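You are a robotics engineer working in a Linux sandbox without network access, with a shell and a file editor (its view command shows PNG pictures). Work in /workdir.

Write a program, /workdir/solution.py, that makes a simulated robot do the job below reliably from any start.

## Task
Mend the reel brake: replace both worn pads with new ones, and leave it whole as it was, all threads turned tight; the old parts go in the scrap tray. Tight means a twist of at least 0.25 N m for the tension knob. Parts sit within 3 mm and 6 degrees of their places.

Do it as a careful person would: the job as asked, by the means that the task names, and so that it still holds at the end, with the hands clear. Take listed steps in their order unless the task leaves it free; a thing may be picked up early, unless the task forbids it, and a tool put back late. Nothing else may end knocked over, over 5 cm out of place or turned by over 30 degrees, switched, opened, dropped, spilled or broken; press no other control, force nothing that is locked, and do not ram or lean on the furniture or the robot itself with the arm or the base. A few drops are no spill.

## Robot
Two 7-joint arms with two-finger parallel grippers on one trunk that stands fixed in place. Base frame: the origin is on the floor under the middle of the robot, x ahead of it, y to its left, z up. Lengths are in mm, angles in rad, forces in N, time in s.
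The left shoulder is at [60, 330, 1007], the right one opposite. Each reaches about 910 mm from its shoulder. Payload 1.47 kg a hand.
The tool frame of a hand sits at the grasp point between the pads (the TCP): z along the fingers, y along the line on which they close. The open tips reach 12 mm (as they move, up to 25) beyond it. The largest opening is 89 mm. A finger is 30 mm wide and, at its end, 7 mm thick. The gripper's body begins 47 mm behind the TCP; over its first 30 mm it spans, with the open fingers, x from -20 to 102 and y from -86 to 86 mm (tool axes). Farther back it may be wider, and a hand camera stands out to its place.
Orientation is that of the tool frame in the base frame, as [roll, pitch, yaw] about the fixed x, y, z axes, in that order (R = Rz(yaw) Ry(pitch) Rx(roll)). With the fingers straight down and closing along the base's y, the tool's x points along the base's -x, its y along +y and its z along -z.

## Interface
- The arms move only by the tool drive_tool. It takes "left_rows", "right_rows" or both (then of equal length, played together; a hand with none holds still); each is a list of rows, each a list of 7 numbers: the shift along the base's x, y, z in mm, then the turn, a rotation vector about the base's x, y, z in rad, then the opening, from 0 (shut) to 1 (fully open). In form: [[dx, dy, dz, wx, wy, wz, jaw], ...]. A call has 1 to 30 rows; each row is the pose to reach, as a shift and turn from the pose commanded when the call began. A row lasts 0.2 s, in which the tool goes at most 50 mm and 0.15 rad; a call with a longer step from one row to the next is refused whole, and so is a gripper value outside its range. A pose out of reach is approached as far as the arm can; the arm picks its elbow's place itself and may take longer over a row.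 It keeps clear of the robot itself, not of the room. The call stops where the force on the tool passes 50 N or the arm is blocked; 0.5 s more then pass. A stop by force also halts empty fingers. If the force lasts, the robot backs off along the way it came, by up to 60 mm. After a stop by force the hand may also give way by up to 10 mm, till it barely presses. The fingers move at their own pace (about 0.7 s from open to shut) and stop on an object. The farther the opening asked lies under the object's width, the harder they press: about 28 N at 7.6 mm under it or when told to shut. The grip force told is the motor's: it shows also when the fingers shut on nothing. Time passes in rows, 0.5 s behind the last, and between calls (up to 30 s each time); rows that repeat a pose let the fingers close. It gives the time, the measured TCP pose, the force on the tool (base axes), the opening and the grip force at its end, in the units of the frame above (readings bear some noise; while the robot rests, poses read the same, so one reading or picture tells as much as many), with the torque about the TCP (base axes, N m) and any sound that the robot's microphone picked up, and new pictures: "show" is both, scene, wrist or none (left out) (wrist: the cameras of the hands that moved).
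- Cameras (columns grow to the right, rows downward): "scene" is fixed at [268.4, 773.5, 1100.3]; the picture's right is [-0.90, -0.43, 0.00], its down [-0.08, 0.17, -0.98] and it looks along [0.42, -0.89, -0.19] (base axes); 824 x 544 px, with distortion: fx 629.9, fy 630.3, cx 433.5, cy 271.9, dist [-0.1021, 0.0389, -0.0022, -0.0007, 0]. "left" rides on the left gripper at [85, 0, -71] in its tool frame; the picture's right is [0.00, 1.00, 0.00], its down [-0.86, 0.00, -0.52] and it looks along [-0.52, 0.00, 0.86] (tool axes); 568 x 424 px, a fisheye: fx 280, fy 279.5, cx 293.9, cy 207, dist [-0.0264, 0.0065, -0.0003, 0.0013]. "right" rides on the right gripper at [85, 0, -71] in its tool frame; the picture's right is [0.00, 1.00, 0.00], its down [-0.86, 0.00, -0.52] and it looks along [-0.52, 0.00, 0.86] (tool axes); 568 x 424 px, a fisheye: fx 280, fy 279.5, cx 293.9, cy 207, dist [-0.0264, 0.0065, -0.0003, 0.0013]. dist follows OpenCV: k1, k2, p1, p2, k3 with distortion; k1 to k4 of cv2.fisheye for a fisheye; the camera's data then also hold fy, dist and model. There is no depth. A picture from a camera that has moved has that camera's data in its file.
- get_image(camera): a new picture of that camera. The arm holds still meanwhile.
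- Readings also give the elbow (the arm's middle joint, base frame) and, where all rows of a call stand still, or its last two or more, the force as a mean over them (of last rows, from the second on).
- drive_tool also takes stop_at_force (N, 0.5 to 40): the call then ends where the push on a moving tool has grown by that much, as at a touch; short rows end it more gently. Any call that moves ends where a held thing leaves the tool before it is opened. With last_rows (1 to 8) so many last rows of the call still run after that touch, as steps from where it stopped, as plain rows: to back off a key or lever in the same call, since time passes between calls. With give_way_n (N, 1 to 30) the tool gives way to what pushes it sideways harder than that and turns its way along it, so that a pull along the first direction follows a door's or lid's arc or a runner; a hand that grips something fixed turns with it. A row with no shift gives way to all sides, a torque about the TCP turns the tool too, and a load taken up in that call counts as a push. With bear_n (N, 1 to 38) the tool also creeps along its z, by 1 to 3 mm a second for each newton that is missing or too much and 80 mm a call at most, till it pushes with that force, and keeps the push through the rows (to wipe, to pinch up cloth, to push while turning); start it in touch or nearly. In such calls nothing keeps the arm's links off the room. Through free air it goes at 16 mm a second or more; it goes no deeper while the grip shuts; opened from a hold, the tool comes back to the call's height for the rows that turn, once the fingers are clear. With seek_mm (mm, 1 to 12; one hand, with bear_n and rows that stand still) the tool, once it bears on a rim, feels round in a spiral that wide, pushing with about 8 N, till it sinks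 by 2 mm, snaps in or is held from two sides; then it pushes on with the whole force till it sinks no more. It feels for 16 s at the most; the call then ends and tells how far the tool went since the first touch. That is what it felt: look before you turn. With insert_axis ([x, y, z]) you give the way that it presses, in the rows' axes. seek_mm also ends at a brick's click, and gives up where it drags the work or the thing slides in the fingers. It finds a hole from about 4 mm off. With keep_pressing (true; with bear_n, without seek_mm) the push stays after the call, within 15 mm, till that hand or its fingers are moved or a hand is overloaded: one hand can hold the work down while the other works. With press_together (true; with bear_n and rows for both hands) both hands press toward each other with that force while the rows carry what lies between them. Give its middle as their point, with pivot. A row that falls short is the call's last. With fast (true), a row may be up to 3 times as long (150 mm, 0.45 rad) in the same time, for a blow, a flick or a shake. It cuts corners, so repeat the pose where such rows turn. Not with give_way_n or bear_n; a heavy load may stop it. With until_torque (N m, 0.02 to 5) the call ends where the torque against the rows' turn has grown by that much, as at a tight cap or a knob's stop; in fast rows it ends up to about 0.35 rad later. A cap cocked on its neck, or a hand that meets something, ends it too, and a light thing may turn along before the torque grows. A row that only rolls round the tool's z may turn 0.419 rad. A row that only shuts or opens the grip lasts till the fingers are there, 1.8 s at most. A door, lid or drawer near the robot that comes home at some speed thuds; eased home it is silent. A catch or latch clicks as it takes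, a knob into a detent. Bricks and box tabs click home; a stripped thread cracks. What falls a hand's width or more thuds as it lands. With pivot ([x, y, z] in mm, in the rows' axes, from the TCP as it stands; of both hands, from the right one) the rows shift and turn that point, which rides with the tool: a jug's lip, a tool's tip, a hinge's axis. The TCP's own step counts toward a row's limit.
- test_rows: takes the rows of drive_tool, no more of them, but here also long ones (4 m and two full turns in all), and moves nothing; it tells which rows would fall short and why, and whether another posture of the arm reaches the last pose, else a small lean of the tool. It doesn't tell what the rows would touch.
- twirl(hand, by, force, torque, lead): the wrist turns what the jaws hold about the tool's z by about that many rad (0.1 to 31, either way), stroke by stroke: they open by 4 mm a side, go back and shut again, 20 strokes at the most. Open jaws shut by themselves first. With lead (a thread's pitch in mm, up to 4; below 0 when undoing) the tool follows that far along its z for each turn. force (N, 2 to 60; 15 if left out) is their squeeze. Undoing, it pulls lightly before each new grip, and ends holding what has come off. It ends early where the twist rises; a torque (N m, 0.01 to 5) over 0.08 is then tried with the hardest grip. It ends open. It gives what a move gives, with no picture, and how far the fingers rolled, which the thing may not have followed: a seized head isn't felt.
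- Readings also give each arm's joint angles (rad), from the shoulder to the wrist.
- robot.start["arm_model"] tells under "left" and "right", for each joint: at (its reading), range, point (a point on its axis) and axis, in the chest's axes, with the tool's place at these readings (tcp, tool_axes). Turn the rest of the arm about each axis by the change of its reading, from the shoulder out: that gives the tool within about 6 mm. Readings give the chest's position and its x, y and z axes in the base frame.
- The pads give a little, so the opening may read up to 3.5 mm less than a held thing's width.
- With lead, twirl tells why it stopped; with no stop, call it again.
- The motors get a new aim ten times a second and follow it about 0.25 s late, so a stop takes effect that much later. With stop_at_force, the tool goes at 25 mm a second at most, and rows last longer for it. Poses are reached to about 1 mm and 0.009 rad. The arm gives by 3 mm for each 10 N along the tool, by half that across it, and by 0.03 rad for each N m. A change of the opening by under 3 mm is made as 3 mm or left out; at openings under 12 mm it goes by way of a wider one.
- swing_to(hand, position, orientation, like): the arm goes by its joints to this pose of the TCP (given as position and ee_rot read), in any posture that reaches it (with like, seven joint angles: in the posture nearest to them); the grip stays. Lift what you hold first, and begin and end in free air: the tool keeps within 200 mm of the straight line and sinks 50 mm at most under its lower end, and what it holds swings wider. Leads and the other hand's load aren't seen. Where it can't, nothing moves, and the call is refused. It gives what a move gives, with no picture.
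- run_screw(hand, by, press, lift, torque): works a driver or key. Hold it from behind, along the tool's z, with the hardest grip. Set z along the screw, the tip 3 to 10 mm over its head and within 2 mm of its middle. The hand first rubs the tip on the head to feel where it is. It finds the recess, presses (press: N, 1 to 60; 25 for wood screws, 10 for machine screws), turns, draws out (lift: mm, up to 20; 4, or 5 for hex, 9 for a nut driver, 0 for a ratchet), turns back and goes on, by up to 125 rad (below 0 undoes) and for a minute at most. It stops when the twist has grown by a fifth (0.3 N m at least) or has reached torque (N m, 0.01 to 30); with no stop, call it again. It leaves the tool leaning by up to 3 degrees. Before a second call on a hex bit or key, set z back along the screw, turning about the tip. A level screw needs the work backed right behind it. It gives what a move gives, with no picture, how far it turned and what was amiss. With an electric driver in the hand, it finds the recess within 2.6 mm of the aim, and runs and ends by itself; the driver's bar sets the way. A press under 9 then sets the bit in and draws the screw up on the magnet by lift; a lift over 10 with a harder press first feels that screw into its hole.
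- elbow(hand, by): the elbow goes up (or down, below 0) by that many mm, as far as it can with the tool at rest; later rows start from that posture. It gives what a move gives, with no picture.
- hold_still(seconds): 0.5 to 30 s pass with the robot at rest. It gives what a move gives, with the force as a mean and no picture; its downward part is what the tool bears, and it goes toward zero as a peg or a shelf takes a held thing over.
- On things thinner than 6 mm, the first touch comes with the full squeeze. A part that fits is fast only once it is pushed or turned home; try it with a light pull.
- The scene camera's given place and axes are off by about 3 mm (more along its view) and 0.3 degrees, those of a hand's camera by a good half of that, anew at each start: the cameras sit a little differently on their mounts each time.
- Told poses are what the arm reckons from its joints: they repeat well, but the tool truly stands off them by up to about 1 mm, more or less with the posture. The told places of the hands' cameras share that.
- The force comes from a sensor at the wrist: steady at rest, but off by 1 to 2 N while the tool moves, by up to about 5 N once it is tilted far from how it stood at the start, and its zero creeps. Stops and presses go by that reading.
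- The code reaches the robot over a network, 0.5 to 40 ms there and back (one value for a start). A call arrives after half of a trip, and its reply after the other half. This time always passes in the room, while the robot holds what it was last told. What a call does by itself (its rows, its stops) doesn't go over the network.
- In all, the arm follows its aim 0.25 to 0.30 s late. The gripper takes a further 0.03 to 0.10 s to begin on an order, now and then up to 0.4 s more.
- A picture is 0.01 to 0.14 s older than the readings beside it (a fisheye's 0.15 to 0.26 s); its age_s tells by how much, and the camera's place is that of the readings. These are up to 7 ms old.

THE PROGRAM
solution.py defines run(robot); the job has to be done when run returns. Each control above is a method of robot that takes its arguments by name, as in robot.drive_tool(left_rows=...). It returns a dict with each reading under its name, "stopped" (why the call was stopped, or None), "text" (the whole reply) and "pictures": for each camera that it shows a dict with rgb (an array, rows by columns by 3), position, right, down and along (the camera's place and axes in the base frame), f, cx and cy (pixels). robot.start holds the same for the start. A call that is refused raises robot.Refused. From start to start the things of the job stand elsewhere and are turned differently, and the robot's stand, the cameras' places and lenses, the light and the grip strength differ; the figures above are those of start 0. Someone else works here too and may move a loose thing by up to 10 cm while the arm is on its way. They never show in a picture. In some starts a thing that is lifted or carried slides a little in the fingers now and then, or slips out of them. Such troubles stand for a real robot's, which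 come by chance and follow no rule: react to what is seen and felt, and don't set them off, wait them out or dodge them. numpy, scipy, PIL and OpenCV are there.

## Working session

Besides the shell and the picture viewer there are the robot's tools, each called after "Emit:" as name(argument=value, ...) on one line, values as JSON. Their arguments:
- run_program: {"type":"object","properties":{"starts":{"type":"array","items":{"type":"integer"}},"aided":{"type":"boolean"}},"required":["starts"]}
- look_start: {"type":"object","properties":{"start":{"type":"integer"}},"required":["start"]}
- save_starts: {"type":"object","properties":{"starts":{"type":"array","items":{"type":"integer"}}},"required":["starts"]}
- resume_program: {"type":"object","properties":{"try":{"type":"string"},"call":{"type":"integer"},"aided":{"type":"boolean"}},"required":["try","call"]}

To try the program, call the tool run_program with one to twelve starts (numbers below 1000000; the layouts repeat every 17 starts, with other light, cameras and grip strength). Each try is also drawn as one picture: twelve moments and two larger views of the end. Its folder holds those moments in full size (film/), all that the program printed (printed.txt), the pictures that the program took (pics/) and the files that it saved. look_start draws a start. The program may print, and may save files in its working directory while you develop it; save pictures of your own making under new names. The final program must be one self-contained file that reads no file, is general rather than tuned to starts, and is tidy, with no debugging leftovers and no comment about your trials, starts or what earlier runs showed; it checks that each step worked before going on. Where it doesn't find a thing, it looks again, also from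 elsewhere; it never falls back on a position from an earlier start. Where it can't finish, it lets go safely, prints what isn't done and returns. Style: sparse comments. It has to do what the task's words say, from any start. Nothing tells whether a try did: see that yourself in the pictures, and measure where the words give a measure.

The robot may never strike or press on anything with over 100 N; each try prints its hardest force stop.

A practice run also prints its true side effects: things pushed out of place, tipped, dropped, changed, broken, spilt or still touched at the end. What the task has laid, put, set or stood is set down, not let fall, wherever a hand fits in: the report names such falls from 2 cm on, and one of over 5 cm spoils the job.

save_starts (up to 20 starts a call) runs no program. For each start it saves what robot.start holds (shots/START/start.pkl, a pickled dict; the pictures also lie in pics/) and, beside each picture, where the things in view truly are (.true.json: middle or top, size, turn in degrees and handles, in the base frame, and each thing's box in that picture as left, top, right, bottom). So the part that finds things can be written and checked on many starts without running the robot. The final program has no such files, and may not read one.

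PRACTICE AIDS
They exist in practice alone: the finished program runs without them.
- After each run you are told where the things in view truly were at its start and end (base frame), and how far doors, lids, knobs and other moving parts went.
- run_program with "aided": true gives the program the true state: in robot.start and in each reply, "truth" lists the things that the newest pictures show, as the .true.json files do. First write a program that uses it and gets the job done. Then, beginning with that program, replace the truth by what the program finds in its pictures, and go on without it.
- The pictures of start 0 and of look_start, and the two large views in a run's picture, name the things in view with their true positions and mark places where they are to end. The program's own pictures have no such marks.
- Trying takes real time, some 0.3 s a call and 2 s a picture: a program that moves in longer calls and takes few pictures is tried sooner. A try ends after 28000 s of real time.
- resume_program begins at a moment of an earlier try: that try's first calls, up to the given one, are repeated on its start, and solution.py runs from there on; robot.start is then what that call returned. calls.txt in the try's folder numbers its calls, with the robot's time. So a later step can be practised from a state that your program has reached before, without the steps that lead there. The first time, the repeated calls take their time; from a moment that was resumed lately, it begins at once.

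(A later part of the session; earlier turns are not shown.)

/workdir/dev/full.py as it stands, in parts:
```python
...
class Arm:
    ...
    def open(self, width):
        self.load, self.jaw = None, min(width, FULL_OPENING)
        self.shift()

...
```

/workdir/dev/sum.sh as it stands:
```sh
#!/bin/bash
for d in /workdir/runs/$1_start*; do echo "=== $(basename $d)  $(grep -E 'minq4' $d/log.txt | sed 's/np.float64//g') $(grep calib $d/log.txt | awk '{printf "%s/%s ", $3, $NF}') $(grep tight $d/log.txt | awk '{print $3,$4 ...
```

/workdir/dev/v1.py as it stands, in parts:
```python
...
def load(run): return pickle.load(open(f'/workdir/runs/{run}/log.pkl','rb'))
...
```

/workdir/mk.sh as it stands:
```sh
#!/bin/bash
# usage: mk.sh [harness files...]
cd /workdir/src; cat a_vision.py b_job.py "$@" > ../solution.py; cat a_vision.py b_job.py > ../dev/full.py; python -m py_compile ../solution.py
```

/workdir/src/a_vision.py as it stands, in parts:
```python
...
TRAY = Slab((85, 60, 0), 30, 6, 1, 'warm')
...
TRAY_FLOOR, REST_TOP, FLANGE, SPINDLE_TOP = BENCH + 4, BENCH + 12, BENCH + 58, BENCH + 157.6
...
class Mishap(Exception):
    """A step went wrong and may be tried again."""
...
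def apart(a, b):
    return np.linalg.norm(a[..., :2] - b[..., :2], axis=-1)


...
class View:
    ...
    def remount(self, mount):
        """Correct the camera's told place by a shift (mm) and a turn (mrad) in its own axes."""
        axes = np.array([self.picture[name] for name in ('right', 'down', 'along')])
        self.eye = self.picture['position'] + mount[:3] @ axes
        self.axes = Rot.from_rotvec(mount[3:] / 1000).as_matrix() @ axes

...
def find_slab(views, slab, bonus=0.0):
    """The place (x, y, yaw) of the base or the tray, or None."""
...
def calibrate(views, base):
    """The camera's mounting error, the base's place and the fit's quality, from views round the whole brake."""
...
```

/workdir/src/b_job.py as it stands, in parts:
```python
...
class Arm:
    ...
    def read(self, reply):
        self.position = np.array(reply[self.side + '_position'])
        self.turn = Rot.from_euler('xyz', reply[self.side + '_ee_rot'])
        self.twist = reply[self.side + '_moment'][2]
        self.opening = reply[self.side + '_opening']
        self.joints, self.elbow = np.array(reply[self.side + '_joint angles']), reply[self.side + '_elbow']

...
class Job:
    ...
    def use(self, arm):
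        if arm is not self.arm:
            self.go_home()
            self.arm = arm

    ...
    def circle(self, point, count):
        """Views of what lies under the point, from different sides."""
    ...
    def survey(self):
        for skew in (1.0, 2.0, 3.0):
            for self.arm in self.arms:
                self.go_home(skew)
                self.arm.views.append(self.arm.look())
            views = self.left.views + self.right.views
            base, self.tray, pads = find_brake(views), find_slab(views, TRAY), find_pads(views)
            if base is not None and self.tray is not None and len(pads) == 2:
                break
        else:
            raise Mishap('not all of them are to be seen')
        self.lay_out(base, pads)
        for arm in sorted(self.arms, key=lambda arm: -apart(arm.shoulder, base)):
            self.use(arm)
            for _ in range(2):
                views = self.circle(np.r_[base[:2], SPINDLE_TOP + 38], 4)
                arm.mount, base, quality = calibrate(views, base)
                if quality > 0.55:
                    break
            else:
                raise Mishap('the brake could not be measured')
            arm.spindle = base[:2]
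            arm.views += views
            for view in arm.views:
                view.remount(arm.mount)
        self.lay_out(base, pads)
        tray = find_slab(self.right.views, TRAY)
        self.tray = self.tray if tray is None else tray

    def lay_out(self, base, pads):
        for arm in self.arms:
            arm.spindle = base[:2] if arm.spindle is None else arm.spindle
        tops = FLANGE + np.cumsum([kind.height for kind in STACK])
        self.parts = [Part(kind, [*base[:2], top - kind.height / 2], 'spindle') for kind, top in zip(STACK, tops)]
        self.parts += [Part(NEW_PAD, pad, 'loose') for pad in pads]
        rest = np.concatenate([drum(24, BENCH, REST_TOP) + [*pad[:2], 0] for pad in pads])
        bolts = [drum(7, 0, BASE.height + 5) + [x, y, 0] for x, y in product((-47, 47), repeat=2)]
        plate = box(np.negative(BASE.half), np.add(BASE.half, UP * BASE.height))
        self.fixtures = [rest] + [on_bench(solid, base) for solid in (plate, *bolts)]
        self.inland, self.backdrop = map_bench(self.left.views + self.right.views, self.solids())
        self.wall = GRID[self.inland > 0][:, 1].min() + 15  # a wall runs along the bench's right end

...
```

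Emit:
run_program(starts=[4080,4085,4092,4093,4110,4097,4114,4127], aided=true)

```text
start 4080: the program ran to its end; ended at 76 s after 55 calls; force stops 0; side effects: none; picture: runs/031_start4080/film.png
truly, at the start (base frame, mm): brake pad middle [559.0, 165.0, 755.0], turned -72.0 degrees; brake disc middle [680.0, 80.0, 811.0], turned -90.0 degrees; brake pad middle [648.0, 195.0, 755.0], turned -72.0 degrees; pressure plate middle [680.0, 80.0, 829.0], turned -90.0 degrees; coil spring middle [680.0, 80.0, 850.0], turned -90.0 degrees; spring collar middle [680.0, 80.0, 870.0], turned -90.0 degrees; tension knob middle [680.0, 80.0, 886.0], turned -90.0 degrees; worn pad middle [680.0, 80.0, 801.0], turned -90.0 degrees; worn pad middle [680.0, 80.0, 821.0], turned -90.0 degrees; scrap tray top [694.0, -178.0, 744.0], turned -62.0 degrees
truly, at the end (base frame, mm): brake pad middle [559.0, 165.0, 755.0], turned -72.0 degrees; brake disc middle [680.0, 80.0, 811.0], turned -90.0 degrees; brake pad middle [648.0, 195.0, 755.0], turned -72.0 degrees; pressure plate middle [680.0, 80.0, 829.0], turned -90.0 degrees; coil spring middle [680.0, 80.0, 850.0], turned -90.0 degrees; spring collar middle [680.0, 80.0, 870.0], turned -90.0 degrees; tension knob middle [680.0, 80.0, 886.0], turned -90.0 degrees; worn pad middle [680.0, 80.0, 801.0], turned -90.0 degrees; worn pad middle [680.0, 80.0, 821.0], turned -90.0 degrees; scrap tray top [694.0, -178.0, 744.0], turned -62.0 degrees; pad rest middle [603.0, 180.0, 746.0], turned -72.0 degrees; scrap tray middle [694.0, -178.0, 755.0], turned -62.0 degrees
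The brake is mended.

start 4085: the program ran to its end; ended at 102 s after 71 calls; force stops 0; side effects: none; picture: runs/031_start4085/film.png
truly, at the start (base frame, mm): brake pad middle [532.0, 169.0, 755.0], turned -58.0 degrees; brake disc middle [630.0, 80.0, 811.0], turned -90.0 degrees; brake pad middle [612.0, 219.0, 755.0], turned -58.0 degrees; pressure plate middle [630.0, 80.0, 829.0], turned -90.0 degrees; coil spring middle [630.0, 80.0, 850.0], turned -90.0 degrees; spring collar middle [630.0, 80.0, 870.0], turned -90.0 degrees; tension knob middle [630.0, 80.0, 886.0], turned -90.0 degrees; worn pad middle [630.0, 80.0, 801.0], turned -90.0 degrees; worn pad middle [630.0, 80.0, 821.0], turned -90.0 degrees; scrap tray top [607.0, -221.0, 744.0], turned -109.0 degrees
truly, at the end (base frame, mm): brake pad middle [532.0, 169.0, 755.0], turned -58.0 degrees; brake disc middle [630.0, 80.0, 811.0], turned -90.0 degrees; brake pad middle [612.0, 219.0, 755.0], turned -58.0 degrees; pressure plate middle [630.0, 80.0, 829.0], turned -90.0 degrees; coil spring middle [630.0, 80.0, 850.0], turned -90.0 degrees; spring collar middle [630.0, 80.0, 870.0], turned -90.0 degrees; tension knob middle [630.0, 80.0, 886.0], turned -90.0 degrees; worn pad middle [630.0, 80.0, 801.0], turned -90.0 degrees; worn pad middle [630.0, 80.0, 821.0], turned -90.0 degrees; scrap tray top [607.0, -221.0, 744.0], turned -109.0 degrees; scrap tray middle [607.0, -221.0, 755.0], turned -109.0 degrees; pad rest middle [572.0, 194.0, 746.0], turned -58.0 degrees
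The brake is mended.

start 4092: the program ran to its end; ended at 101 s after 71 calls; force stops 0; side effects: none; picture: runs/031_start4092/film.png
truly, at the start (base frame, mm): brake pad middle [464.0, 253.0, 755.0], turned -73.0 degrees; brake disc middle [630.0, 80.0, 811.0], turned -90.0 degrees; brake pad middle [554.0, 281.0, 755.0], turned -73.0 degrees; pressure plate middle [630.0, 80.0, 829.0], turned -90.0 degrees; coil spring middle [630.0, 80.0, 850.0], turned -90.0 degrees; spring collar middle [630.0, 80.0, 870.0], turned -90.0 degrees; tension knob middle [630.0, 80.0, 886.0], turned -90.0 degrees; worn pad middle [630.0, 80.0, 801.0], turned -90.0 degrees; worn pad middle [630.0, 80.0, 821.0], turned -90.0 degrees; scrap tray top [651.0, -261.0, 744.0], turned -86.0 degrees
truly, at the end (base frame, mm): brake pad middle [464.0, 253.0, 755.0], turned -73.0 degrees; brake disc middle [630.0, 80.0, 811.0], turned -90.0 degrees; brake pad middle [554.0, 281.0, 755.0], turned -73.0 degrees; pressure plate middle [630.0, 80.0, 829.0], turned -90.0 degrees; coil spring middle [630.0, 80.0, 850.0], turned -90.0 degrees; spring collar middle [630.0, 80.0, 870.0], turned -90.0 degrees; tension knob middle [630.0, 80.0, 886.0], turned -90.0 degrees; worn pad middle [630.0, 80.0, 801.0], turned -90.0 degrees; worn pad middle [630.0, 80.0, 821.0], turned -90.0 degrees; scrap tray top [651.0, -261.0, 744.0], turned -86.0 degrees; pad rest middle [509.0, 267.0, 746.0], turned -73.0 degrees; scrap tray middle [651.0, -261.0, 755.0], turned -86.0 degrees
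The brake is mended.

start 4093: the program ran to its end; ended at 108 s after 76 calls; force stops 0; side effects: none; picture: runs/031_start4093/film.png
truly, at the start (base frame, mm): brake pad middle [636.0, 195.0, 755.0], turned -63.0 degrees; brake disc middle [680.0, -20.0, 811.0], turned -90.0 degrees; brake pad middle [719.0, 238.0, 755.0], turned -63.0 degrees; pressure plate middle [680.0, -20.0, 829.0], turned -90.0 degrees; coil spring middle [680.0, -20.0, 850.0], turned -90.0 degrees; spring collar middle [680.0, -20.0, 870.0], turned -90.0 degrees; tension knob middle [680.0, -20.0, 886.0], turned -90.0 degrees; worn pad middle [680.0, -20.0, 801.0], turned -90.0 degrees; worn pad middle [680.0, -20.0, 821.0], turned -90.0 degrees; scrap tray top [601.0, -360.0, 744.0], turned -65.0 degrees
truly, at the end (base frame, mm): brake pad middle [636.0, 195.0, 755.0], turned -63.0 degrees; brake disc middle [680.0, -20.0, 811.0], turned -90.0 degrees; brake pad middle [719.0, 238.0, 755.0], turned -63.0 degrees; pressure plate middle [680.0, -20.0, 829.0], turned -90.0 degrees; coil spring middle [680.0, -20.0, 850.0], turned -90.0 degrees; spring collar middle [680.0, -20.0, 870.0], turned -90.0 degrees; tension knob middle [680.0, -20.0, 886.0], turned -90.0 degrees; worn pad middle [680.0, -20.0, 801.0], turned -90.0 degrees; worn pad middle [680.0, -20.0, 821.0], turned -90.0 degrees; scrap tray top [601.0, -360.0, 744.0], turned -65.0 degrees; scrap tray middle [601.0, -360.0, 755.0], turned -65.0 degrees; pad rest middle [678.0, 216.0, 746.0], turned -63.0 degrees
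The brake is mended.

start 4110: the program ran to its end; ended at 102 s after 71 calls; force stops 0; side effects: none; picture: runs/031_start4110/film.png
truly, at the start (base frame, mm): brake pad middle [636.0, 195.0, 755.0], turned -63.0 degrees; brake disc middle [680.0, -20.0, 811.0], turned -90.0 degrees; brake pad middle [720.0, 237.0, 755.0], turned -63.0 degrees; pressure plate middle [680.0, -20.0, 829.0], turned -90.0 degrees; coil spring middle [680.0, -20.0, 850.0], turned -90.0 degrees; spring collar middle [680.0, -20.0, 870.0], turned -90.0 degrees; tension knob middle [680.0, -20.0, 886.0], turned -90.0 degrees; worn pad middle [680.0, -20.0, 801.0], turned -90.0 degrees; worn pad middle [680.0, -20.0, 821.0], turned -90.0 degrees; scrap tray top [601.0, -361.0, 744.0], turned -65.0 degrees
truly, at the end (base frame, mm): brake pad middle [636.0, 195.0, 755.0], turned -63.0 degrees; brake disc middle [680.0, -20.0, 811.0], turned -90.0 degrees; brake pad middle [720.0, 237.0, 755.0], turned -63.0 degrees; pressure plate middle [680.0, -20.0, 829.0], turned -90.0 degrees; coil spring middle [680.0, -20.0, 850.0], turned -90.0 degrees; spring collar middle [680.0, -20.0, 870.0], turned -90.0 degrees; tension knob middle [680.0, -20.0, 886.0], turned -90.0 degrees; worn pad middle [680.0, -20.0, 801.0], turned -90.0 degrees; worn pad middle [680.0, -20.0, 821.0], turned -90.0 degrees; scrap tray top [601.0, -361.0, 744.0], turned -65.0 degrees; scrap tray middle [601.0, -361.0, 755.0], turned -65.0 degrees; pad rest middle [678.0, 216.0, 746.0], turned -63.0 degrees
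The brake is mended.

start 4097: the program ran to its end; ended at 73 s after 55 calls; force stops 0; side effects: none; picture: runs/031_start4097/film.png
truly, at the start (base frame, mm): brake pad middle [559.0, 165.0, 755.0], turned -72.0 degrees; brake disc middle [680.0, 80.0, 811.0], turned -90.0 degrees; brake pad middle [648.0, 195.0, 755.0], turned -72.0 degrees; pressure plate middle [680.0, 80.0, 829.0], turned -90.0 degrees; coil spring middle [680.0, 80.0, 850.0], turned -90.0 degrees; spring collar middle [680.0, 80.0, 870.0], turned -90.0 degrees; tension knob middle [680.0, 80.0, 886.0], turned -90.0 degrees; worn pad middle [680.0, 80.0, 801.0], turned -90.0 degrees; worn pad middle [680.0, 80.0, 821.0], turned -90.0 degrees; scrap tray top [694.0, -178.0, 744.0], turned -62.0 degrees
truly, at the end (base frame, mm): brake pad middle [559.0, 165.0, 755.0], turned -72.0 degrees; brake disc middle [680.0, 80.0, 811.0], turned -90.0 degrees; brake pad middle [648.0, 195.0, 755.0], turned -72.0 degrees; pressure plate middle [680.0, 80.0, 829.0], turned -90.0 degrees; coil spring middle [680.0, 80.0, 850.0], turned -90.0 degrees; spring collar middle [680.0, 80.0, 870.0], turned -90.0 degrees; tension knob middle [680.0, 80.0, 886.0], turned -90.0 degrees; worn pad middle [680.0, 80.0, 801.0], turned -90.0 degrees; worn pad middle [680.0, 80.0, 821.0], turned -90.0 degrees; scrap tray top [694.0, -178.0, 744.0], turned -62.0 degrees; pad rest middle [603.0, 180.0, 746.0], turned -72.0 degrees; scrap tray middle [694.0, -178.0, 755.0], turned -62.0 degrees
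The brake is mended.

start 4114: the program ran to its end; ended at 74 s after 55 calls; force stops 0; side effects: none; picture: runs/031_start4114/film.png
truly, at the start (base frame, mm): brake pad middle [559.0, 165.0, 755.0], turned -72.0 degrees; brake disc middle [680.0, 80.0, 811.0], turned -90.0 degrees; brake pad middle [648.0, 195.0, 755.0], turned -72.0 degrees; pressure plate middle [680.0, 80.0, 829.0], turned -90.0 degrees; coil spring middle [680.0, 80.0, 850.0], turned -90.0 degrees; spring collar middle [680.0, 80.0, 870.0], turned -90.0 degrees; tension knob middle [680.0, 80.0, 886.0], turned -90.0 degrees; worn pad middle [680.0, 80.0, 801.0], turned -90.0 degrees; worn pad middle [680.0, 80.0, 821.0], turned -90.0 degrees; scrap tray top [694.0, -178.0, 744.0], turned -62.0 degrees
truly, at the end (base frame, mm): brake pad middle [559.0, 165.0, 755.0], turned -72.0 degrees; brake disc middle [680.0, 80.0, 811.0], turned -90.0 degrees; brake pad middle [648.0, 195.0, 755.0], turned -72.0 degrees; pressure plate middle [680.0, 80.0, 829.0], turned -90.0 degrees; coil spring middle [680.0, 80.0, 850.0], turned -90.0 degrees; spring collar middle [680.0, 80.0, 870.0], turned -90.0 degrees; tension knob middle [680.0, 80.0, 886.0], turned -90.0 degrees; worn pad middle [680.0, 80.0, 801.0], turned -90.0 degrees; worn pad middle [680.0, 80.0, 821.0], turned -90.0 degrees; scrap tray top [694.0, -178.0, 744.0], turned -62.0 degrees; pad rest middle [603.0, 180.0, 746.0], turned -72.0 degrees; scrap tray middle [694.0, -178.0, 755.0], turned -62.0 degrees
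The brake is mended.

start 4127: the program ran to its end; ended at 104 s after 72 calls; force stops 0; side effects: none; picture: runs/031_start4127/film.png
truly, at the start (base frame, mm): brake pad middle [636.0, 195.0, 755.0], turned -63.0 degrees; brake disc middle [680.0, -20.0, 811.0], turned -90.0 degrees; brake pad middle [720.0, 237.0, 755.0], turned -63.0 degrees; pressure plate middle [680.0, -20.0, 829.0], turned -90.0 degrees; coil spring middle [680.0, -20.0, 850.0], turned -90.0 degrees; spring collar middle [680.0, -20.0, 870.0], turned -90.0 degrees; tension knob middle [680.0, -20.0, 886.0], turned -90.0 degrees; worn pad middle [680.0, -20.0, 801.0], turned -90.0 degrees; worn pad middle [680.0, -20.0, 821.0], turned -90.0 degrees; scrap tray top [601.0, -361.0, 744.0], turned -65.0 degrees
truly, at the end (base frame, mm): brake pad middle [636.0, 195.0, 755.0], turned -63.0 degrees; brake disc middle [680.0, -20.0, 811.0], turned -90.0 degrees; brake pad middle [720.0, 237.0, 755.0], turned -63.0 degrees; pressure plate middle [680.0, -20.0, 829.0], turned -90.0 degrees; coil spring middle [680.0, -20.0, 850.0], turned -90.0 degrees; spring collar middle [680.0, -20.0, 870.0], turned -90.0 degrees; tension knob middle [680.0, -20.0, 886.0], turned -90.0 degrees; worn pad middle [680.0, -20.0, 801.0], turned -90.0 degrees; worn pad middle [680.0, -20.0, 821.0], turned -90.0 degrees; scrap tray top [601.0, -361.0, 744.0], turned -65.0 degrees; scrap tray middle [601.0, -361.0, 755.0], turned -65.0 degrees; pad rest middle [678.0, 216.0, 746.0], turned -63.0 degrees
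The brake is mended.
```

```bash
cd /workdir; for d in runs/031_start*; do echo "$(basename $d) $(grep calib $d/log.txt | sed -E 's/.*calib ([0-9]) \[[^]]*\] (\[[^]]*\])(.*)/\1 \2\3/' | tr '\n' ' ')"; done; dev/sum.sh 031 | grep -v 'elbow  left'; python - <<'E'
import json,glob,numpy as np
for f in sorted(glob.glob('/workdir/runs/031_start4080/pics/*right.json')):
    j=json.load(open(f)); print(f[-14:], np.round(j['position']), np.round(j['along'],2))
E
```

```text
031_start4080 2 [680.6  79.1] 0.84 4 [680.   80.4] 0.85 
031_start4085 4 [630.6  79.7] 0.85 4 [629.   79.4] 0.82 
031_start4092 4 [630.1  79.8] 0.88 4 [629.7  80.1] 0.85 
031_start4093 4 [680.7 -19.6] 0.85 4 [680.4 -19.7] 0.85 
031_start4097 2 [681.7  82.1] 0.68 4 [680.8  80. ] 0.83 
031_start4110 4 [679.2 -20.3] 0.87 4 [679.6 -19. ] 0.84 
031_start4114 2 [681.   79.4] 0.83 4 [680.2  80.4] 0.85 
031_start4127 4 [679.9 -20.2] 0.68 4 [679.3 -20.3] 0.88 
=== 031_start4080     62 minq4 {'l': ((57.0), 'survey'), 'r': ((81.0), 'survey')} 2/0.84 4/0.85   tucks 5
=== 031_start4085     88 minq4 {'l': ((76.0), 'survey'), 'r': ((53.0), 'survey')} 4/0.85 4/0.82   tucks 5
=== 031_start4092     88 minq4 {'l': ((77.0), 'survey'), 'r': ((52.0), 'survey')} 4/0.88 4/0.85   tucks 5
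=== 031_start4093    100 minq4 {'l': ((43.0), 'survey'), 'r': ((58.0), 'survey')} 4/0.85 4/0.85   tucks 5
=== 031_start4097     60 minq4 {'l': ((57.0), 'survey'), 'r': ((80.0), 'survey')} 2/0.68 4/0.83   tucks 4
=== 031_start4110     84 minq4 {'l': ((49.0), 'survey'), 'r': ((41.0), 'survey')} 4/0.87 4/0.84   tucks 6
=== 031_start4114     60 minq4 {'l': ((57.0), 'survey'), 'r': ((80.0), 'survey')} 2/0.83 4/0.85   tucks 4
=== 031_start4127     93 minq4 {'l': ((45.0), 'survey'), 'r': ((40.0), 'survey')} 4/0.68 4/0.88   tucks 5
000_right.json [ 282. -138. 1203.] [ 0.52 -0.   -0.86]
015_right.json [ 456. -400. 1098.] [ 0.33  0.54 -0.77]
025_right.json [658. -96. 943.] [ 0.1   0.91 -0.39]
037_right.json [588. -70. 944.] [ 0.48  0.78 -0.39]
```

```bash
cd /workdir; python - <<'E'
p='src/b_job.py'; s=open(p).read()
a=s[s.index("        self.lay_out(base, pads)\n        for arm in sorted"):s.index("    def lay_out")]
b='''        self.lay_out(base, pads)
        near, far = sorted(self.arms, key=lambda arm: apart(arm.shoulder, base))
        for arm in (far, near):
            base = self.measure_brake(arm, base)
        if len(far.views) < len(near.views):
            far.spindle = near.spindle
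        self.lay_out(base, pads)
        tray = find_slab(self.right.views, TRAY)
        self.tray = self.tray if tray is None else tray

    def measure_brake(self, arm, guess):
        self.use(arm)
        for _ in range(2):
            views = self.circle(np.r_[guess[:2], SPINDLE_TOP + 38], 4)
            mount, base, quality = calibrate(views, guess) if views else (None, guess, 0)
            if quality > 0.55:
                arm.mount, arm.spindle, arm.views = mount, base[:2], arm.views + views
                for view in arm.views:
                    view.remount(mount)
                return base
            guess = base
        raise Mishap('the brake could not be measured')

'''
s=s.replace(a,b); open(p,'w').write(s)
E
./mk.sh h_log.py; sed -n '/def survey/,/def find_tray/p' src/b_job.py
```

```text
    def survey(self):
        for skew in (1.0, 2.0, 3.0):
            for self.arm in self.arms:
                self.go_home(skew)
                self.arm.views.append(self.arm.look())
            views = self.left.views + self.right.views
            base, self.tray, pads = find_brake(views), find_slab(views, TRAY), find_pads(views)
            if base is not None and self.tray is not None and len(pads) == 2:
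                break
        else:
            raise Mishap('not all of them are to be seen')
        self.lay_out(base, pads)
        near, far = sorted(self.arms, key=lambda arm: apart(arm.shoulder, base))
        for arm in (far, near):
            base = self.measure_brake(arm, base)
        if len(far.views) < len(near.views):
            far.spindle = near.spindle
        self.lay_out(base, pads)
        tray = find_slab(self.right.views, TRAY)
        self.tray = self.tray if tray is None else tray

    def measure_brake(self, arm, guess):
        self.use(arm)
        for _ in range(2):
            views = self.circle(np.r_[guess[:2], SPINDLE_TOP + 38], 4)
            mount, base, quality = calibrate(views, guess) if views else (None, guess, 0)
            if quality > 0.55:
                arm.mount, arm.spindle, arm.views = mount, base[:2], arm.views + views
                for view in arm.views:
                    view.remount(mount)
                return base
            guess = base
        raise Mishap('the brake could not be measured')

    def lay_out(self, base, pads):
        for arm in self.arms:
            arm.spindle = base[:2] if arm.spindle is None else arm.spindle
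        tops = FLANGE + np.cumsum([kind.height for kind in STACK])
        self.parts = [Part(kind, [*base[:2], top - kind.height / 2], 'spindle') for kind, top in zip(STACK, tops)]
        self.parts += [Part(NEW_PAD, pad, 'loose') for pad in pads]
        rest = np.concatenate([drum(24, BENCH, REST_TOP) + [*pad[:2], 0] for pad in pads])
        bolts = [drum(7, 0, BASE.height + 5) + [x, y, 0] for x, y in product((-47, 47), repeat=2)]
        plate = box(np.negative(BASE.half), np.add(BASE.half, UP * BASE.height))
        self.fixtures = [rest] + [on_bench(solid, base) for solid in (plate, *bolts)]
        self.inland, self.backdrop = map_bench(self.left.views + self.right.views, self.solids())
        self.wall = GRID[self.inland > 0][:, 1].min() + 15  # a wall runs along the bench's right end

    def find_tray(self):
```

Emit:
run_program(starts=[5100,5102,5104,5106,5108,5109,5111,5112,5113,5114,5115,5116], aided=true)

```text
start 5100: the program ran to its end; ended at 691 s after 431 calls; force stops 0; side effects: none; picture: runs/032_start5100/film.png
truly, at the start (base frame, mm): brake pad middle [559.0, 165.0, 755.0], turned -72.0 degrees; brake disc middle [680.0, 80.0, 811.0], turned -90.0 degrees; brake pad middle [648.0, 195.0, 755.0], turned -72.0 degrees; pressure plate middle [680.0, 80.0, 829.0], turned -90.0 degrees; coil spring middle [680.0, 80.0, 850.0], turned -90.0 degrees; spring collar middle [680.0, 80.0, 870.0], turned -90.0 degrees; tension knob middle [680.0, 80.0, 886.0], turned -90.0 degrees; worn pad middle [680.0, 80.0, 801.0], turned -90.0 degrees; worn pad middle [680.0, 80.0, 821.0], turned -90.0 degrees; scrap tray top [694.0, -178.0, 744.0], turned -62.0 degrees
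truly, at the end (base frame, mm): brake pad middle [680.0, 80.0, 821.0], turned -75.0 degrees; brake disc middle [680.0, 81.0, 811.0], turned -88.0 degrees; brake pad middle [680.0, 81.0, 801.0], turned -85.0 degrees; pressure plate middle [680.0, 81.0, 829.0], turned -88.0 degrees; coil spring middle [680.0, 81.0, 850.0], turned -89.0 degrees; spring collar middle [680.0, 80.0, 870.0], turned -88.0 degrees; tension knob middle [680.0, 80.0, 886.0], turned -22.0 degrees; worn pad middle [737.0, -156.0, 747.0], turned -131.0 degrees; worn pad middle [667.0, -193.0, 747.0], turned -134.0 degrees; scrap tray top [696.0, -176.0, 744.0], turned -61.0 degrees; pad rest middle [603.0, 180.0, 746.0], turned -72.0 degrees; scrap tray middle [696.0, -176.0, 755.0], turned -61.0 degrees
The brake is mended.

start 5102: the program ran to its end; ended at 766 s after 485 calls; force stops 0; side effects: none; picture: runs/032_start5102/film.png
truly, at the start (base frame, mm): brake pad middle [519.0, 210.0, 755.0], turned -70.0 degrees; brake disc middle [580.0, 30.0, 811.0], turned -90.0 degrees; brake pad middle [607.0, 242.0, 755.0], turned -70.0 degrees; pressure plate middle [580.0, 30.0, 829.0], turned -90.0 degrees; coil spring middle [580.0, 30.0, 850.0], turned -90.0 degrees; spring collar middle [580.0, 30.0, 870.0], turned -90.0 degrees; tension knob middle [580.0, 30.0, 886.0], turned -90.0 degrees; worn pad middle [580.0, 30.0, 801.0], turned -90.0 degrees; worn pad middle [580.0, 30.0, 821.0], turned -90.0 degrees; scrap tray top [667.0, -251.0, 744.0], turned -100.0 degrees; pad rest middle [563.0, 226.0, 746.0], turned -70.0 degrees
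truly, at the end (base frame, mm): brake pad middle [580.0, 30.0, 821.0], turned -94.0 degrees; brake disc middle [580.0, 30.0, 811.0], turned -99.0 degrees; brake pad middle [580.0, 30.0, 801.0], turned -93.0 degrees; pressure plate middle [580.0, 31.0, 829.0], turned -95.0 degrees; coil spring middle [580.0, 31.0, 850.0], turned -91.0 degrees; spring collar middle [580.0, 31.0, 870.0], turned -93.0 degrees; tension knob middle [580.0, 30.0, 886.0], turned 150.0 degrees; worn pad middle [702.0, -254.0, 747.0], turned -52.0 degrees; worn pad middle [631.0, -244.0, 747.0], turned -129.0 degrees; scrap tray top [667.0, -250.0, 744.0], turned -100.0 degrees; pad rest middle [563.0, 226.0, 746.0], turned -70.0 degrees; scrap tray middle [667.0, -250.0, 755.0], turned -100.0 degrees
The brake is mended.

start 5104: the program ran to its end; ended at 809 s after 525 calls; force stops 0; side effects: none; picture: runs/032_start5104/film.png
truly, at the start (base frame, mm): brake pad middle [446.0, 164.0, 755.0], turned -102.0 degrees; brake disc middle [530.0, 30.0, 811.0], turned -90.0 degrees; brake pad middle [538.0, 144.0, 755.0], turned -102.0 degrees; pressure plate middle [530.0, 30.0, 829.0], turned -90.0 degrees; coil spring middle [530.0, 30.0, 850.0], turned -90.0 degrees; spring collar middle [530.0, 30.0, 870.0], turned -90.0 degrees; tension knob middle [530.0, 30.0, 886.0], turned -90.0 degrees; worn pad middle [530.0, 30.0, 801.0], turned -90.0 degrees; worn pad middle [530.0, 30.0, 821.0], turned -90.0 degrees; scrap tray top [588.0, -303.0, 744.0], turned -81.0 degrees
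truly, at the end (base frame, mm): brake pad middle [530.0, 29.0, 821.0], turned -111.0 degrees; brake disc middle [530.0, 30.0, 811.0], turned -98.0 degrees; brake pad middle [531.0, 30.0, 801.0], turned -113.0 degrees; pressure plate middle [530.0, 30.0, 829.0], turned -94.0 degrees; coil spring middle [530.0, 31.0, 850.0], turned -90.0 degrees; spring collar middle [530.0, 30.0, 870.0], turned -96.0 degrees; tension knob middle [530.0, 30.0, 886.0], turned -155.0 degrees; worn pad middle [617.0, -299.0, 747.0], turned -78.0 degrees; worn pad middle [550.0, -306.0, 747.0], turned -150.0 degrees; scrap tray top [587.0, -300.0, 744.0], turned -81.0 degrees; scrap tray middle [587.0, -300.0, 755.0], turned -81.0 degrees; pad rest middle [492.0, 154.0, 746.0], turned -102.0 degrees
The brake is mended.

start 5106: the program ran to its end; ended at 800 s after 510 calls; force stops 0; side effects: none; picture: runs/032_start5106/film.png
truly, at the start (base frame, mm): brake pad middle [595.0, 158.0, 755.0], turned -80.0 degrees; brake disc middle [630.0, -20.0, 811.0], turned -90.0 degrees; brake pad middle [688.0, 175.0, 755.0], turned -80.0 degrees; pressure plate middle [630.0, -20.0, 829.0], turned -90.0 degrees; coil spring middle [630.0, -20.0, 850.0], turned -90.0 degrees; spring collar middle [630.0, -20.0, 870.0], turned -90.0 degrees; tension knob middle [630.0, -20.0, 886.0], turned -90.0 degrees; worn pad middle [630.0, -20.0, 801.0], turned -90.0 degrees; worn pad middle [630.0, -20.0, 821.0], turned -90.0 degrees; scrap tray top [508.0, -333.0, 744.0], turned -97.0 degrees
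truly, at the end (base frame, mm): brake pad middle [630.0, -20.0, 821.0], turned -96.0 degrees; brake disc middle [630.0, -19.0, 811.0], turned -53.0 degrees; brake pad middle [630.0, -19.0, 801.0], turned -97.0 degrees; pressure plate middle [630.0, -20.0, 829.0], turned -94.0 degrees; coil spring middle [631.0, -19.0, 850.0], turned -91.0 degrees; spring collar middle [630.0, -19.0, 870.0], turned -94.0 degrees; tension knob middle [630.0, -20.0, 886.0], turned 145.0 degrees; worn pad middle [544.0, -338.0, 747.0], turned -40.0 degrees; worn pad middle [473.0, -339.0, 747.0], turned -116.0 degrees; scrap tray top [509.0, -331.0, 744.0], turned -97.0 degrees; scrap tray middle [509.0, -331.0, 755.0], turned -97.0 degrees; pad rest middle [642.0, 166.0, 746.0], turned -80.0 degrees
The brake is mended.

start 5108: the program ran to its end; ended at 695 s after 449 calls; force stops 0; side effects: none; picture: runs/032_start5108/film.png
truly, at the start (base frame, mm): brake pad middle [362.0, 260.0, 755.0], turned -63.0 degrees; brake disc middle [530.0, 80.0, 811.0], turned -90.0 degrees; brake pad middle [445.0, 303.0, 755.0], turned -63.0 degrees; pressure plate middle [530.0, 80.0, 829.0], turned -90.0 degrees; coil spring middle [530.0, 80.0, 850.0], turned -90.0 degrees; spring collar middle [530.0, 80.0, 870.0], turned -90.0 degrees; tension knob middle [530.0, 80.0, 886.0], turned -90.0 degrees; worn pad middle [530.0, 80.0, 801.0], turned -90.0 degrees; worn pad middle [530.0, 80.0, 821.0], turned -90.0 degrees; scrap tray top [418.0, -96.0, 744.0], turned -124.0 degrees; pad rest middle [403.0, 281.0, 746.0], turned -63.0 degrees; scrap tray middle [418.0, -96.0, 755.0], turned -124.0 degrees
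truly, at the end (base frame, mm): brake pad middle [530.0, 81.0, 801.0], turned -77.0 degrees; brake pad middle [530.0, 80.0, 821.0], turned -91.0 degrees; pressure plate middle [530.0, 81.0, 829.0], turned -93.0 degrees; coil spring middle [530.0, 81.0, 850.0], turned -91.0 degrees; spring collar middle [530.0, 81.0, 870.0], turned -91.0 degrees; tension knob middle [530.0, 80.0, 886.0], turned -149.0 degrees; worn pad middle [389.0, -79.0, 747.0], turned -49.0 degrees; worn pad middle [438.0, -121.0, 747.0], turned -88.0 degrees; scrap tray top [418.0, -94.0, 744.0], turned -124.0 degrees; pad rest middle [403.0, 281.0, 746.0], turned -63.0 degrees; scrap tray middle [418.0, -94.0, 755.0], turned -124.0 degrees
The brake is mended.

start 5109: the program ran to its end; ended at 769 s after 472 calls; force stops 0; side effects: none; picture: runs/032_start5109/film.png
truly, at the start (base frame, mm): brake pad middle [515.0, 232.0, 755.0], turned -115.0 degrees; brake disc middle [580.0, -20.0, 811.0], turned -90.0 degrees; brake pad middle [600.0, 193.0, 755.0], turned -115.0 degrees; pressure plate middle [580.0, -20.0, 829.0], turned -90.0 degrees; coil spring middle [580.0, -20.0, 850.0], turned -90.0 degrees; spring collar middle [580.0, -20.0, 870.0], turned -90.0 degrees; tension knob middle [580.0, -20.0, 886.0], turned -90.0 degrees; worn pad middle [580.0, -20.0, 801.0], turned -90.0 degrees; worn pad middle [580.0, -20.0, 821.0], turned -90.0 degrees; scrap tray top [526.0, -231.0, 744.0], turned -126.0 degrees; scrap tray middle [526.0, -231.0, 755.0], turned -126.0 degrees
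truly, at the end (base frame, mm): brake pad middle [580.0, -19.0, 821.0], turned -136.0 degrees; brake disc middle [580.0, -19.0, 811.0], turned -90.0 degrees; brake pad middle [580.0, -19.0, 801.0], turned -133.0 degrees; pressure plate middle [580.0, -19.0, 829.0], turned -91.0 degrees; coil spring middle [581.0, -19.0, 850.0], turned -92.0 degrees; spring collar middle [580.0, -19.0, 870.0], turned -89.0 degrees; tension knob middle [580.0, -20.0, 886.0], turned 151.0 degrees; worn pad middle [557.0, -249.0, 747.0], turned -63.0 degrees; worn pad middle [499.0, -212.0, 747.0], turned -40.0 degrees; scrap tray top [526.0, -231.0, 744.0], turned -126.0 degrees; scrap tray middle [526.0, -231.0, 755.0], turned -126.0 degrees; pad rest middle [560.0, 213.0, 746.0], turned -116.0 degrees
The brake is mended.

start 5111: the program ran to its end; ended at 733 s after 446 calls; force stops 0; side effects: none; picture: runs/032_start5111/film.png
truly, at the start (base frame, mm): brake pad middle [463.0, 249.0, 755.0], turned -77.0 degrees; brake disc middle [580.0, 30.0, 811.0], turned -90.0 degrees; brake pad middle [555.0, 270.0, 755.0], turned -77.0 degrees; pressure plate middle [580.0, 30.0, 829.0], turned -90.0 degrees; coil spring middle [580.0, 30.0, 850.0], turned -90.0 degrees; spring collar middle [580.0, 30.0, 870.0], turned -90.0 degrees; tension knob middle [580.0, 30.0, 886.0], turned -90.0 degrees; worn pad middle [580.0, 30.0, 801.0], turned -90.0 degrees; worn pad middle [580.0, 30.0, 821.0], turned -90.0 degrees; scrap tray top [582.0, -230.0, 744.0], turned -85.0 degrees; scrap tray middle [582.0, -230.0, 755.0], turned -85.0 degrees
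truly, at the end (base frame, mm): brake pad middle [580.0, 30.0, 801.0], turned -96.0 degrees; brake disc middle [580.0, 30.0, 811.0], turned -91.0 degrees; brake pad middle [580.0, 30.0, 821.0], turned -99.0 degrees; pressure plate middle [580.0, 31.0, 829.0], turned -91.0 degrees; coil spring middle [580.0, 29.0, 850.0], turned -103.0 degrees; spring collar middle [580.0, 30.0, 870.0], turned -93.0 degrees; tension knob middle [580.0, 30.0, 886.0], turned -150.0 degrees; worn pad middle [617.0, -235.0, 747.0], turned -39.0 degrees; worn pad middle [546.0, -230.0, 747.0], turned -137.0 degrees; scrap tray top [580.0, -228.0, 744.0], turned -84.0 degrees; scrap tray middle [580.0, -228.0, 755.0], turned -84.0 degrees; pad rest middle [509.0, 259.0, 746.0], turned -77.0 degrees
The brake is mended.

start 5112: the program ran to its end; ended at 695 s after 446 calls; force stops 0; side effects: none; picture: runs/032_start5112/film.png
truly, at the start (base frame, mm): brake pad middle [464.0, 253.0, 755.0], turned -73.0 degrees; brake disc middle [630.0, 80.0, 811.0], turned -90.0 degrees; brake pad middle [554.0, 281.0, 755.0], turned -73.0 degrees; pressure plate middle [630.0, 80.0, 829.0], turned -90.0 degrees; coil spring middle [630.0, 80.0, 850.0], turned -90.0 degrees; spring collar middle [630.0, 80.0, 870.0], turned -90.0 degrees; tension knob middle [630.0, 80.0, 886.0], turned -90.0 degrees; worn pad middle [630.0, 80.0, 801.0], turned -90.0 degrees; worn pad middle [630.0, 80.0, 821.0], turned -90.0 degrees; scrap tray top [651.0, -261.0, 744.0], turned -86.0 degrees
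truly, at the end (base frame, mm): brake pad middle [630.0, 80.0, 801.0], turned -87.0 degrees; brake disc middle [630.0, 80.0, 811.0], turned -89.0 degrees; brake pad middle [630.0, 80.0, 821.0], turned -90.0 degrees; pressure plate middle [630.0, 81.0, 829.0], turned -89.0 degrees; coil spring middle [630.0, 81.0, 850.0], turned -90.0 degrees; spring collar middle [630.0, 81.0, 870.0], turned -89.0 degrees; tension knob middle [630.0, 80.0, 886.0], turned -24.0 degrees; worn pad middle [687.0, -260.0, 747.0], turned -41.0 degrees; worn pad middle [615.0, -264.0, 747.0], turned -109.0 degrees; scrap tray top [651.0, -261.0, 744.0], turned -85.0 degrees; pad rest middle [509.0, 267.0, 746.0], turned -73.0 degrees; scrap tray middle [651.0, -261.0, 755.0], turned -85.0 degrees
The brake is mended.

start 5113: the program ran to its end; ended at 828 s after 516 calls; force stops 0; side effects: none; picture: runs/032_start5113/film.png
truly, at the start (base frame, mm): brake pad middle [636.0, 195.0, 755.0], turned -63.0 degrees; brake disc middle [680.0, -20.0, 811.0], turned -90.0 degrees; brake pad middle [719.0, 238.0, 755.0], turned -63.0 degrees; pressure plate middle [680.0, -20.0, 829.0], turned -90.0 degrees; coil spring middle [680.0, -20.0, 850.0], turned -90.0 degrees; spring collar middle [680.0, -20.0, 870.0], turned -90.0 degrees; tension knob middle [680.0, -20.0, 886.0], turned -90.0 degrees; worn pad middle [680.0, -20.0, 801.0], turned -90.0 degrees; worn pad middle [680.0, -20.0, 821.0], turned -90.0 degrees; scrap tray top [601.0, -360.0, 744.0], turned -65.0 degrees
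truly, at the end (base frame, mm): brake pad middle [681.0, -20.0, 801.0], turned -79.0 degrees; brake disc middle [680.0, -20.0, 811.0], turned -94.0 degrees; brake pad middle [680.0, -20.0, 821.0], turned -85.0 degrees; pressure plate middle [680.0, -20.0, 829.0], turned -91.0 degrees; coil spring middle [681.0, -19.0, 850.0], turned -91.0 degrees; spring collar middle [680.0, -20.0, 870.0], turned -92.0 degrees; tension knob middle [680.0, -20.0, 886.0], turned 145.0 degrees; worn pad middle [631.0, -346.0, 747.0], turned -133.0 degrees; worn pad middle [572.0, -372.0, 747.0], turned -135.0 degrees; scrap tray top [606.0, -358.0, 744.0], turned -65.0 degrees; scrap tray middle [606.0, -358.0, 755.0], turned -65.0 degrees; pad rest middle [678.0, 216.0, 746.0], turned -63.0 degrees
The brake is mended.

start 5114: the program ran to its end; ended at 725 s after 454 calls; force stops 0; side effects: none; picture: runs/032_start5114/film.png
truly, at the start (base frame, mm): brake pad middle [443.0, 236.0, 755.0], turned -88.0 degrees; brake disc middle [530.0, 80.0, 811.0], turned -90.0 degrees; brake pad middle [537.0, 239.0, 755.0], turned -88.0 degrees; pressure plate middle [530.0, 80.0, 829.0], turned -90.0 degrees; coil spring middle [530.0, 80.0, 850.0], turned -90.0 degrees; spring collar middle [530.0, 80.0, 870.0], turned -90.0 degrees; tension knob middle [530.0, 80.0, 886.0], turned -90.0 degrees; worn pad middle [530.0, 80.0, 801.0], turned -90.0 degrees; worn pad middle [530.0, 80.0, 821.0], turned -90.0 degrees; scrap tray top [612.0, -185.0, 744.0], turned -114.0 degrees; pad rest middle [490.0, 237.0, 746.0], turned -88.0 degrees; scrap tray middle [612.0, -185.0, 755.0], turned -114.0 degrees
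truly, at the end (base frame, mm): brake pad middle [530.0, 80.0, 821.0], turned -102.0 degrees; brake pad middle [530.0, 80.0, 801.0], turned -98.0 degrees; pressure plate middle [530.0, 80.0, 829.0], turned -93.0 degrees; coil spring middle [530.0, 81.0, 850.0], turned -91.0 degrees; spring collar middle [530.0, 80.0, 870.0], turned -92.0 degrees; tension knob middle [530.0, 80.0, 886.0], turned -148.0 degrees; worn pad middle [641.0, -199.0, 747.0], turned -89.0 degrees; worn pad middle [579.0, -169.0, 747.0], turned -39.0 degrees; scrap tray top [612.0, -182.0, 744.0], turned -114.0 degrees; pad rest middle [490.0, 237.0, 746.0], turned -88.0 degrees; scrap tray middle [612.0, -182.0, 755.0], turned -114.0 degrees; reel brake leaflet middle [758.0, 191.0, 873.0], turned -95.0 degrees
The brake is mended.

start 5115: the program ran to its end; ended at 697 s after 440 calls; force stops 0; side effects: none; picture: runs/032_start5115/film.png
truly, at the start (base frame, mm): brake pad middle [564.0, 212.0, 755.0], turned -93.0 degrees; brake disc middle [580.0, 80.0, 811.0], turned -90.0 degrees; brake pad middle [658.0, 207.0, 755.0], turned -93.0 degrees; pressure plate middle [580.0, 80.0, 829.0], turned -90.0 degrees; coil spring middle [580.0, 80.0, 850.0], turned -90.0 degrees; spring collar middle [580.0, 80.0, 870.0], turned -90.0 degrees; tension knob middle [580.0, 80.0, 886.0], turned -90.0 degrees; worn pad middle [580.0, 80.0, 801.0], turned -90.0 degrees; worn pad middle [580.0, 80.0, 821.0], turned -90.0 degrees; scrap tray top [555.0, -203.0, 744.0], turned -127.0 degrees; scrap tray middle [555.0, -203.0, 755.0], turned -127.0 degrees; pad rest middle [611.0, 210.0, 746.0], turned -93.0 degrees
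truly, at the end (base frame, mm): brake pad middle [580.0, 80.0, 821.0], turned -105.0 degrees; brake disc middle [580.0, 80.0, 811.0], turned -90.0 degrees; brake pad middle [580.0, 80.0, 801.0], turned -107.0 degrees; pressure plate middle [580.0, 80.0, 829.0], turned -90.0 degrees; coil spring middle [580.0, 81.0, 850.0], turned -90.0 degrees; spring collar middle [580.0, 80.0, 870.0], turned -91.0 degrees; tension knob middle [580.0, 80.0, 886.0], turned -146.0 degrees; worn pad middle [582.0, -225.0, 747.0], turned -72.0 degrees; worn pad middle [528.0, -182.0, 747.0], turned -35.0 degrees; scrap tray top [555.0, -203.0, 744.0], turned -127.0 degrees; scrap tray middle [555.0, -203.0, 755.0], turned -127.0 degrees; pad rest middle [611.0, 210.0, 746.0], turned -93.0 degrees
The brake is mended.

start 5116: the program ran to its end; ended at 847 s after 564 calls; force stops 0; side effects: none; picture: runs/032_start5116/film.png
truly, at the start (base frame, mm): brake pad middle [427.0, 229.0, 755.0], turned -66.0 degrees; brake disc middle [580.0, 80.0, 811.0], turned -90.0 degrees; brake pad middle [512.0, 268.0, 755.0], turned -66.0 degrees; pressure plate middle [580.0, 80.0, 829.0], turned -90.0 degrees; coil spring middle [580.0, 80.0, 850.0], turned -90.0 degrees; spring collar middle [580.0, 80.0, 870.0], turned -90.0 degrees; tension knob middle [580.0, 80.0, 886.0], turned -90.0 degrees; worn pad middle [580.0, 80.0, 801.0], turned -90.0 degrees; worn pad middle [580.0, 80.0, 821.0], turned -90.0 degrees; scrap tray top [580.0, -255.0, 744.0], turned -85.0 degrees; pad rest middle [469.0, 249.0, 746.0], turned -66.0 degrees
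truly, at the end (base frame, mm): brake pad middle [580.0, 81.0, 821.0], turned -76.0 degrees; brake disc middle [580.0, 80.0, 811.0], turned -90.0 degrees; brake pad middle [580.0, 80.0, 801.0], turned -85.0 degrees; pressure plate middle [580.0, 80.0, 829.0], turned -49.0 degrees; coil spring middle [581.0, 81.0, 850.0], turned -91.0 degrees; spring collar middle [580.0, 81.0, 870.0], turned -91.0 degrees; tension knob middle [580.0, 80.0, 886.0], turned 145.0 degrees; worn pad middle [614.0, -250.0, 747.0], turned -44.0 degrees; worn pad middle [542.0, -256.0, 747.0], turned -118.0 degrees; scrap tray top [579.0, -251.0, 744.0], turned -85.0 degrees; scrap tray middle [579.0, -251.0, 755.0], turned -85.0 degrees; pad rest middle [469.0, 249.0, 746.0], turned -66.0 degrees
The brake is mended.
```

```bash
cd /workdir; dev/sum.sh 032 | grep -v 'elbow  left\|sag worn'
```

```text
=== 032_start5100    687 minq4 {'l': ((55.0), 'unscrew'), 'r': ((68.0), 'take_off')} 2/0.84 4/0.88  True 0.48  tucks 10
=== 032_start5102    761 minq4 {'l': ((56.0), 'search'), 'r': ((69.0), 'scrap')} 4/0.85 4/0.87  True 0.48  tucks 11
  447 !! MISHAP pick_up the fingers did not shut on it  
  467   find_pose brake disc 3 [710. 288.] (array([711.9, 288.8, 747. ]), array([ 0., -0.])) q 0.65 true (array([711., 289., 747.]), 0)
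=== 032_start5104    805 minq4 {'l': ((73.0), 'search'), 'r': ((89.0), 'survey')} 4/0.83 4/0.84  True 0.56  tucks 11
  199 !! TEXT ['heard: thud']
  199 !! MISHAP park it slipped out of the fingers  
  216   find_pose tension knob 3 [664. 126.] (array([662.3, 125.5, 751. ]), array([ 0., -0.])) q 0.62 true (array([662., 125., 751.]), 0)
  464 !! MISHAP put_on it slipped out of the fingers [] 
  482   find_pose brake disc 3 [640. 196.] (array([639.3, 196.4, 747. ]), array([ 0., -0.])) q 0.66 true (array([639., 196., 747.]), 0)
=== 032_start5106    793 minq4 {'l': ((57.0), 'survey'), 'r': ((66.0), 'unscrew')} 4/0.84 4/0.85  True 0.57  tucks 13
  464 !! MISHAP pick_up the fingers did not shut on it  
  483   find_pose brake disc 3 [656. 250.] (array([656.5, 251.3, 747. ]), array([0., 0.])) q 0.61 true (array([656., 250., 747.]), 0)
=== 032_start5108    691 minq4 {'l': ((95.0), 'pick_up'), 'r': ((78.0), 'survey')} 4/0.88 4/0.89  True 0.51  tucks 13
=== 032_start5109    762 minq4 {'l': ((76.0), 'survey'), 'r': ((71.0), 'park')} 4/0.85 4/0.85  True 0.48  tucks 15
  226    elbow take_off right -27.0 -> 23.0 [  65.  -427.  1288.9] [ 505.  -320.  1040.     1.     0.1] q [ 65. -22. -58. 117. -13.  70. 134.]
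  314    elbow take_off right 23.0 -> 22.0 [  65.1 -425.1 1289. ] [ 505.  -320.  1040.     1.     0.1] q [ 65. -22. -58. 117. -13.  70. 133.]
=== 032_start5111    729 minq4 {'l': ((79.0), 'put_on'), 'r': ((74.0), 'survey')} 4/0.86 4/0.86  True 0.46  tucks 12
=== 032_start5112    691 minq4 {'l': ((71.0), 'park'), 'r': ((54.0), 'survey')} 4/0.85 4/0.87  True 0.52  tucks 10
=== 032_start5113    821 minq4 {'l': ((48.0), 'survey'), 'r': ((35.0), 'unscrew')} 4/0.82 4/0.82  True 0.6  tucks 15
  340 !! MISHAP take_off it slipped out of the fingers  
  394 !! MISHAP take_off it slipped out of the fingers  
=== 032_start5114    721 minq4 {'l': ((102.0), 'pick_up'), 'r': ((78.0), 'survey')} 4/0.81 4/0.83  True 0.49  tucks 12
=== 032_start5115    693 minq4 {'l': ((90.0), 'park'), 'r': ((61.0), 'survey')} 4/0.82 4/0.85  True 0.5  tucks 13
=== 032_start5116    844 minq4 {'l': ((51.0), 'search'), 'r': ((61.0), 'survey')} 4/0.84 4/0.89  False 0.38 True 0.5  tucks 11
  196 !! MISHAP park it slipped out of the fingers  
  213   find_pose tension knob 3 [622. 258.] (array([621.7, 255.6, 751. ]), array([180. ,  -3.3])) q 0.78 true (array([622., 255., 751.]), 180)
  241 !! MISHAP park it is not where it was  
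  259   find_pose tension knob 3 [664. 354.] (array([663.9, 357.7, 762.3]), array([-85.9,  27.3])) q 0.70 true (array([663., 357., 762.]), 90)
  576 !! MISHAP pick_up the fingers did not shut on it  
  597   find_pose pressure plate 3 [756. 376.] (array([756.7, 372.8, 745. ]), array([ 0., -0.])) q 0.78 true (array([756., 373., 745.]), 0)
```

```bash
cd /workdir; cat > dev/ends.py <<'E'
import pickle,glob,sys,numpy as np,collections
off=collections.defaultdict(list)
for d in sorted(sum([glob.glob(f'/workdir/runs/{r}_start*') for r in sys.argv[1:]],[])):
    try: L=pickle.load(open(d+'/log.pkl','rb'))
    except Exception: continue
    if 'mended' not in open(d+'/printed.txt').read(): continue
    c=[t['centre'] for e in L[:12] for t in e['truth'] or [] if t['name']=='tension knob'][0]
    seen={}
    for e in L[-2:]:
        for t in e['truth'] or []:
            if np.hypot(t['centre'][0]-c[0],t['centre'][1]-c[1])<20: seen[(t['name'],t['centre'][2])]=t
    for k,t in seen.items(): off[k].append((t['centre'][0]-c[0],t['centre'][1]-c[1],min(t['tilt'],180-t['tilt'])))
for k,v in sorted(off.items(),key=lambda kv:kv[0][1]):
    v=np.array(v); print(k,len(v),'mean',v[:,:2].mean(0).round(2),'max r',np.hypot(v[:,0],v[:,1]).max().round(1),'max tilt',v[:,2].max(), collections.Counter(map(tuple,v[:,:2].astype(int).tolist())).most_common(6))
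E
python dev/ends.py 019 020 021 022 023 024 026 030 032
```

```text
Traceback (most recent call last):
  File "/workdir/dev/ends.py", line 11, in <module>
    if np.hypot(t['centre'][0]-c[0],t['centre'][1]-c[1])<20: seen[(t['name'],t['centre'][2])]=t
                ~^^^^^^^^^^
KeyError: 'centre'
```

```bash
cd /workdir; sed -i "s/if np.hypot(t\['centre'\]/if 'centre' in t and np.hypot(t['centre']/" dev/ends.py; python dev/ends.py 019 020 021 022 023 024 026 030 032 | cut -c1-220
```

```text
('brake pad', 801.0) 44 mean [0.05 0.23] max r 1.0 max tilt 0.0 [((0, 0), 28), ((0, 1), 10), ((1, 0), 4), ((-1, 0), 2)]
('brake disc', 811.0) 44 mean [-0.02  0.16] max r 1.0 max tilt 0.0 [((0, 0), 36), ((0, 1), 7), ((-1, 0), 1)]
('brake pad', 821.0) 44 mean [0.02 0.09] max r 1.0 max tilt 0.0 [((0, 0), 35), ((0, 1), 5), ((1, 0), 2), ((-1, 0), 1), ((0, -1), 1)]
('pressure plate', 829.0) 44 mean [0.   0.23] max r 1.0 max tilt 0.0 [((0, 0), 34), ((0, 1), 10)]
('coil spring', 850.0) 44 mean [0.16 0.75] max r 2.0 max tilt 0.0 [((0, 1), 23), ((1, 1), 9), ((0, 0), 6), ((-1, 1), 2), ((-1, -1), 1), ((1, -1), 1)]
('spring collar', 870.0) 44 mean [0.  0.2] max r 1.0 max tilt 0.0 [((0, 0), 35), ((0, 1), 9)]
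('tension knob', 886.0) 44 mean [0. 0.] max r 0.0 max tilt 0.0 [((0, 0), 44)]
```

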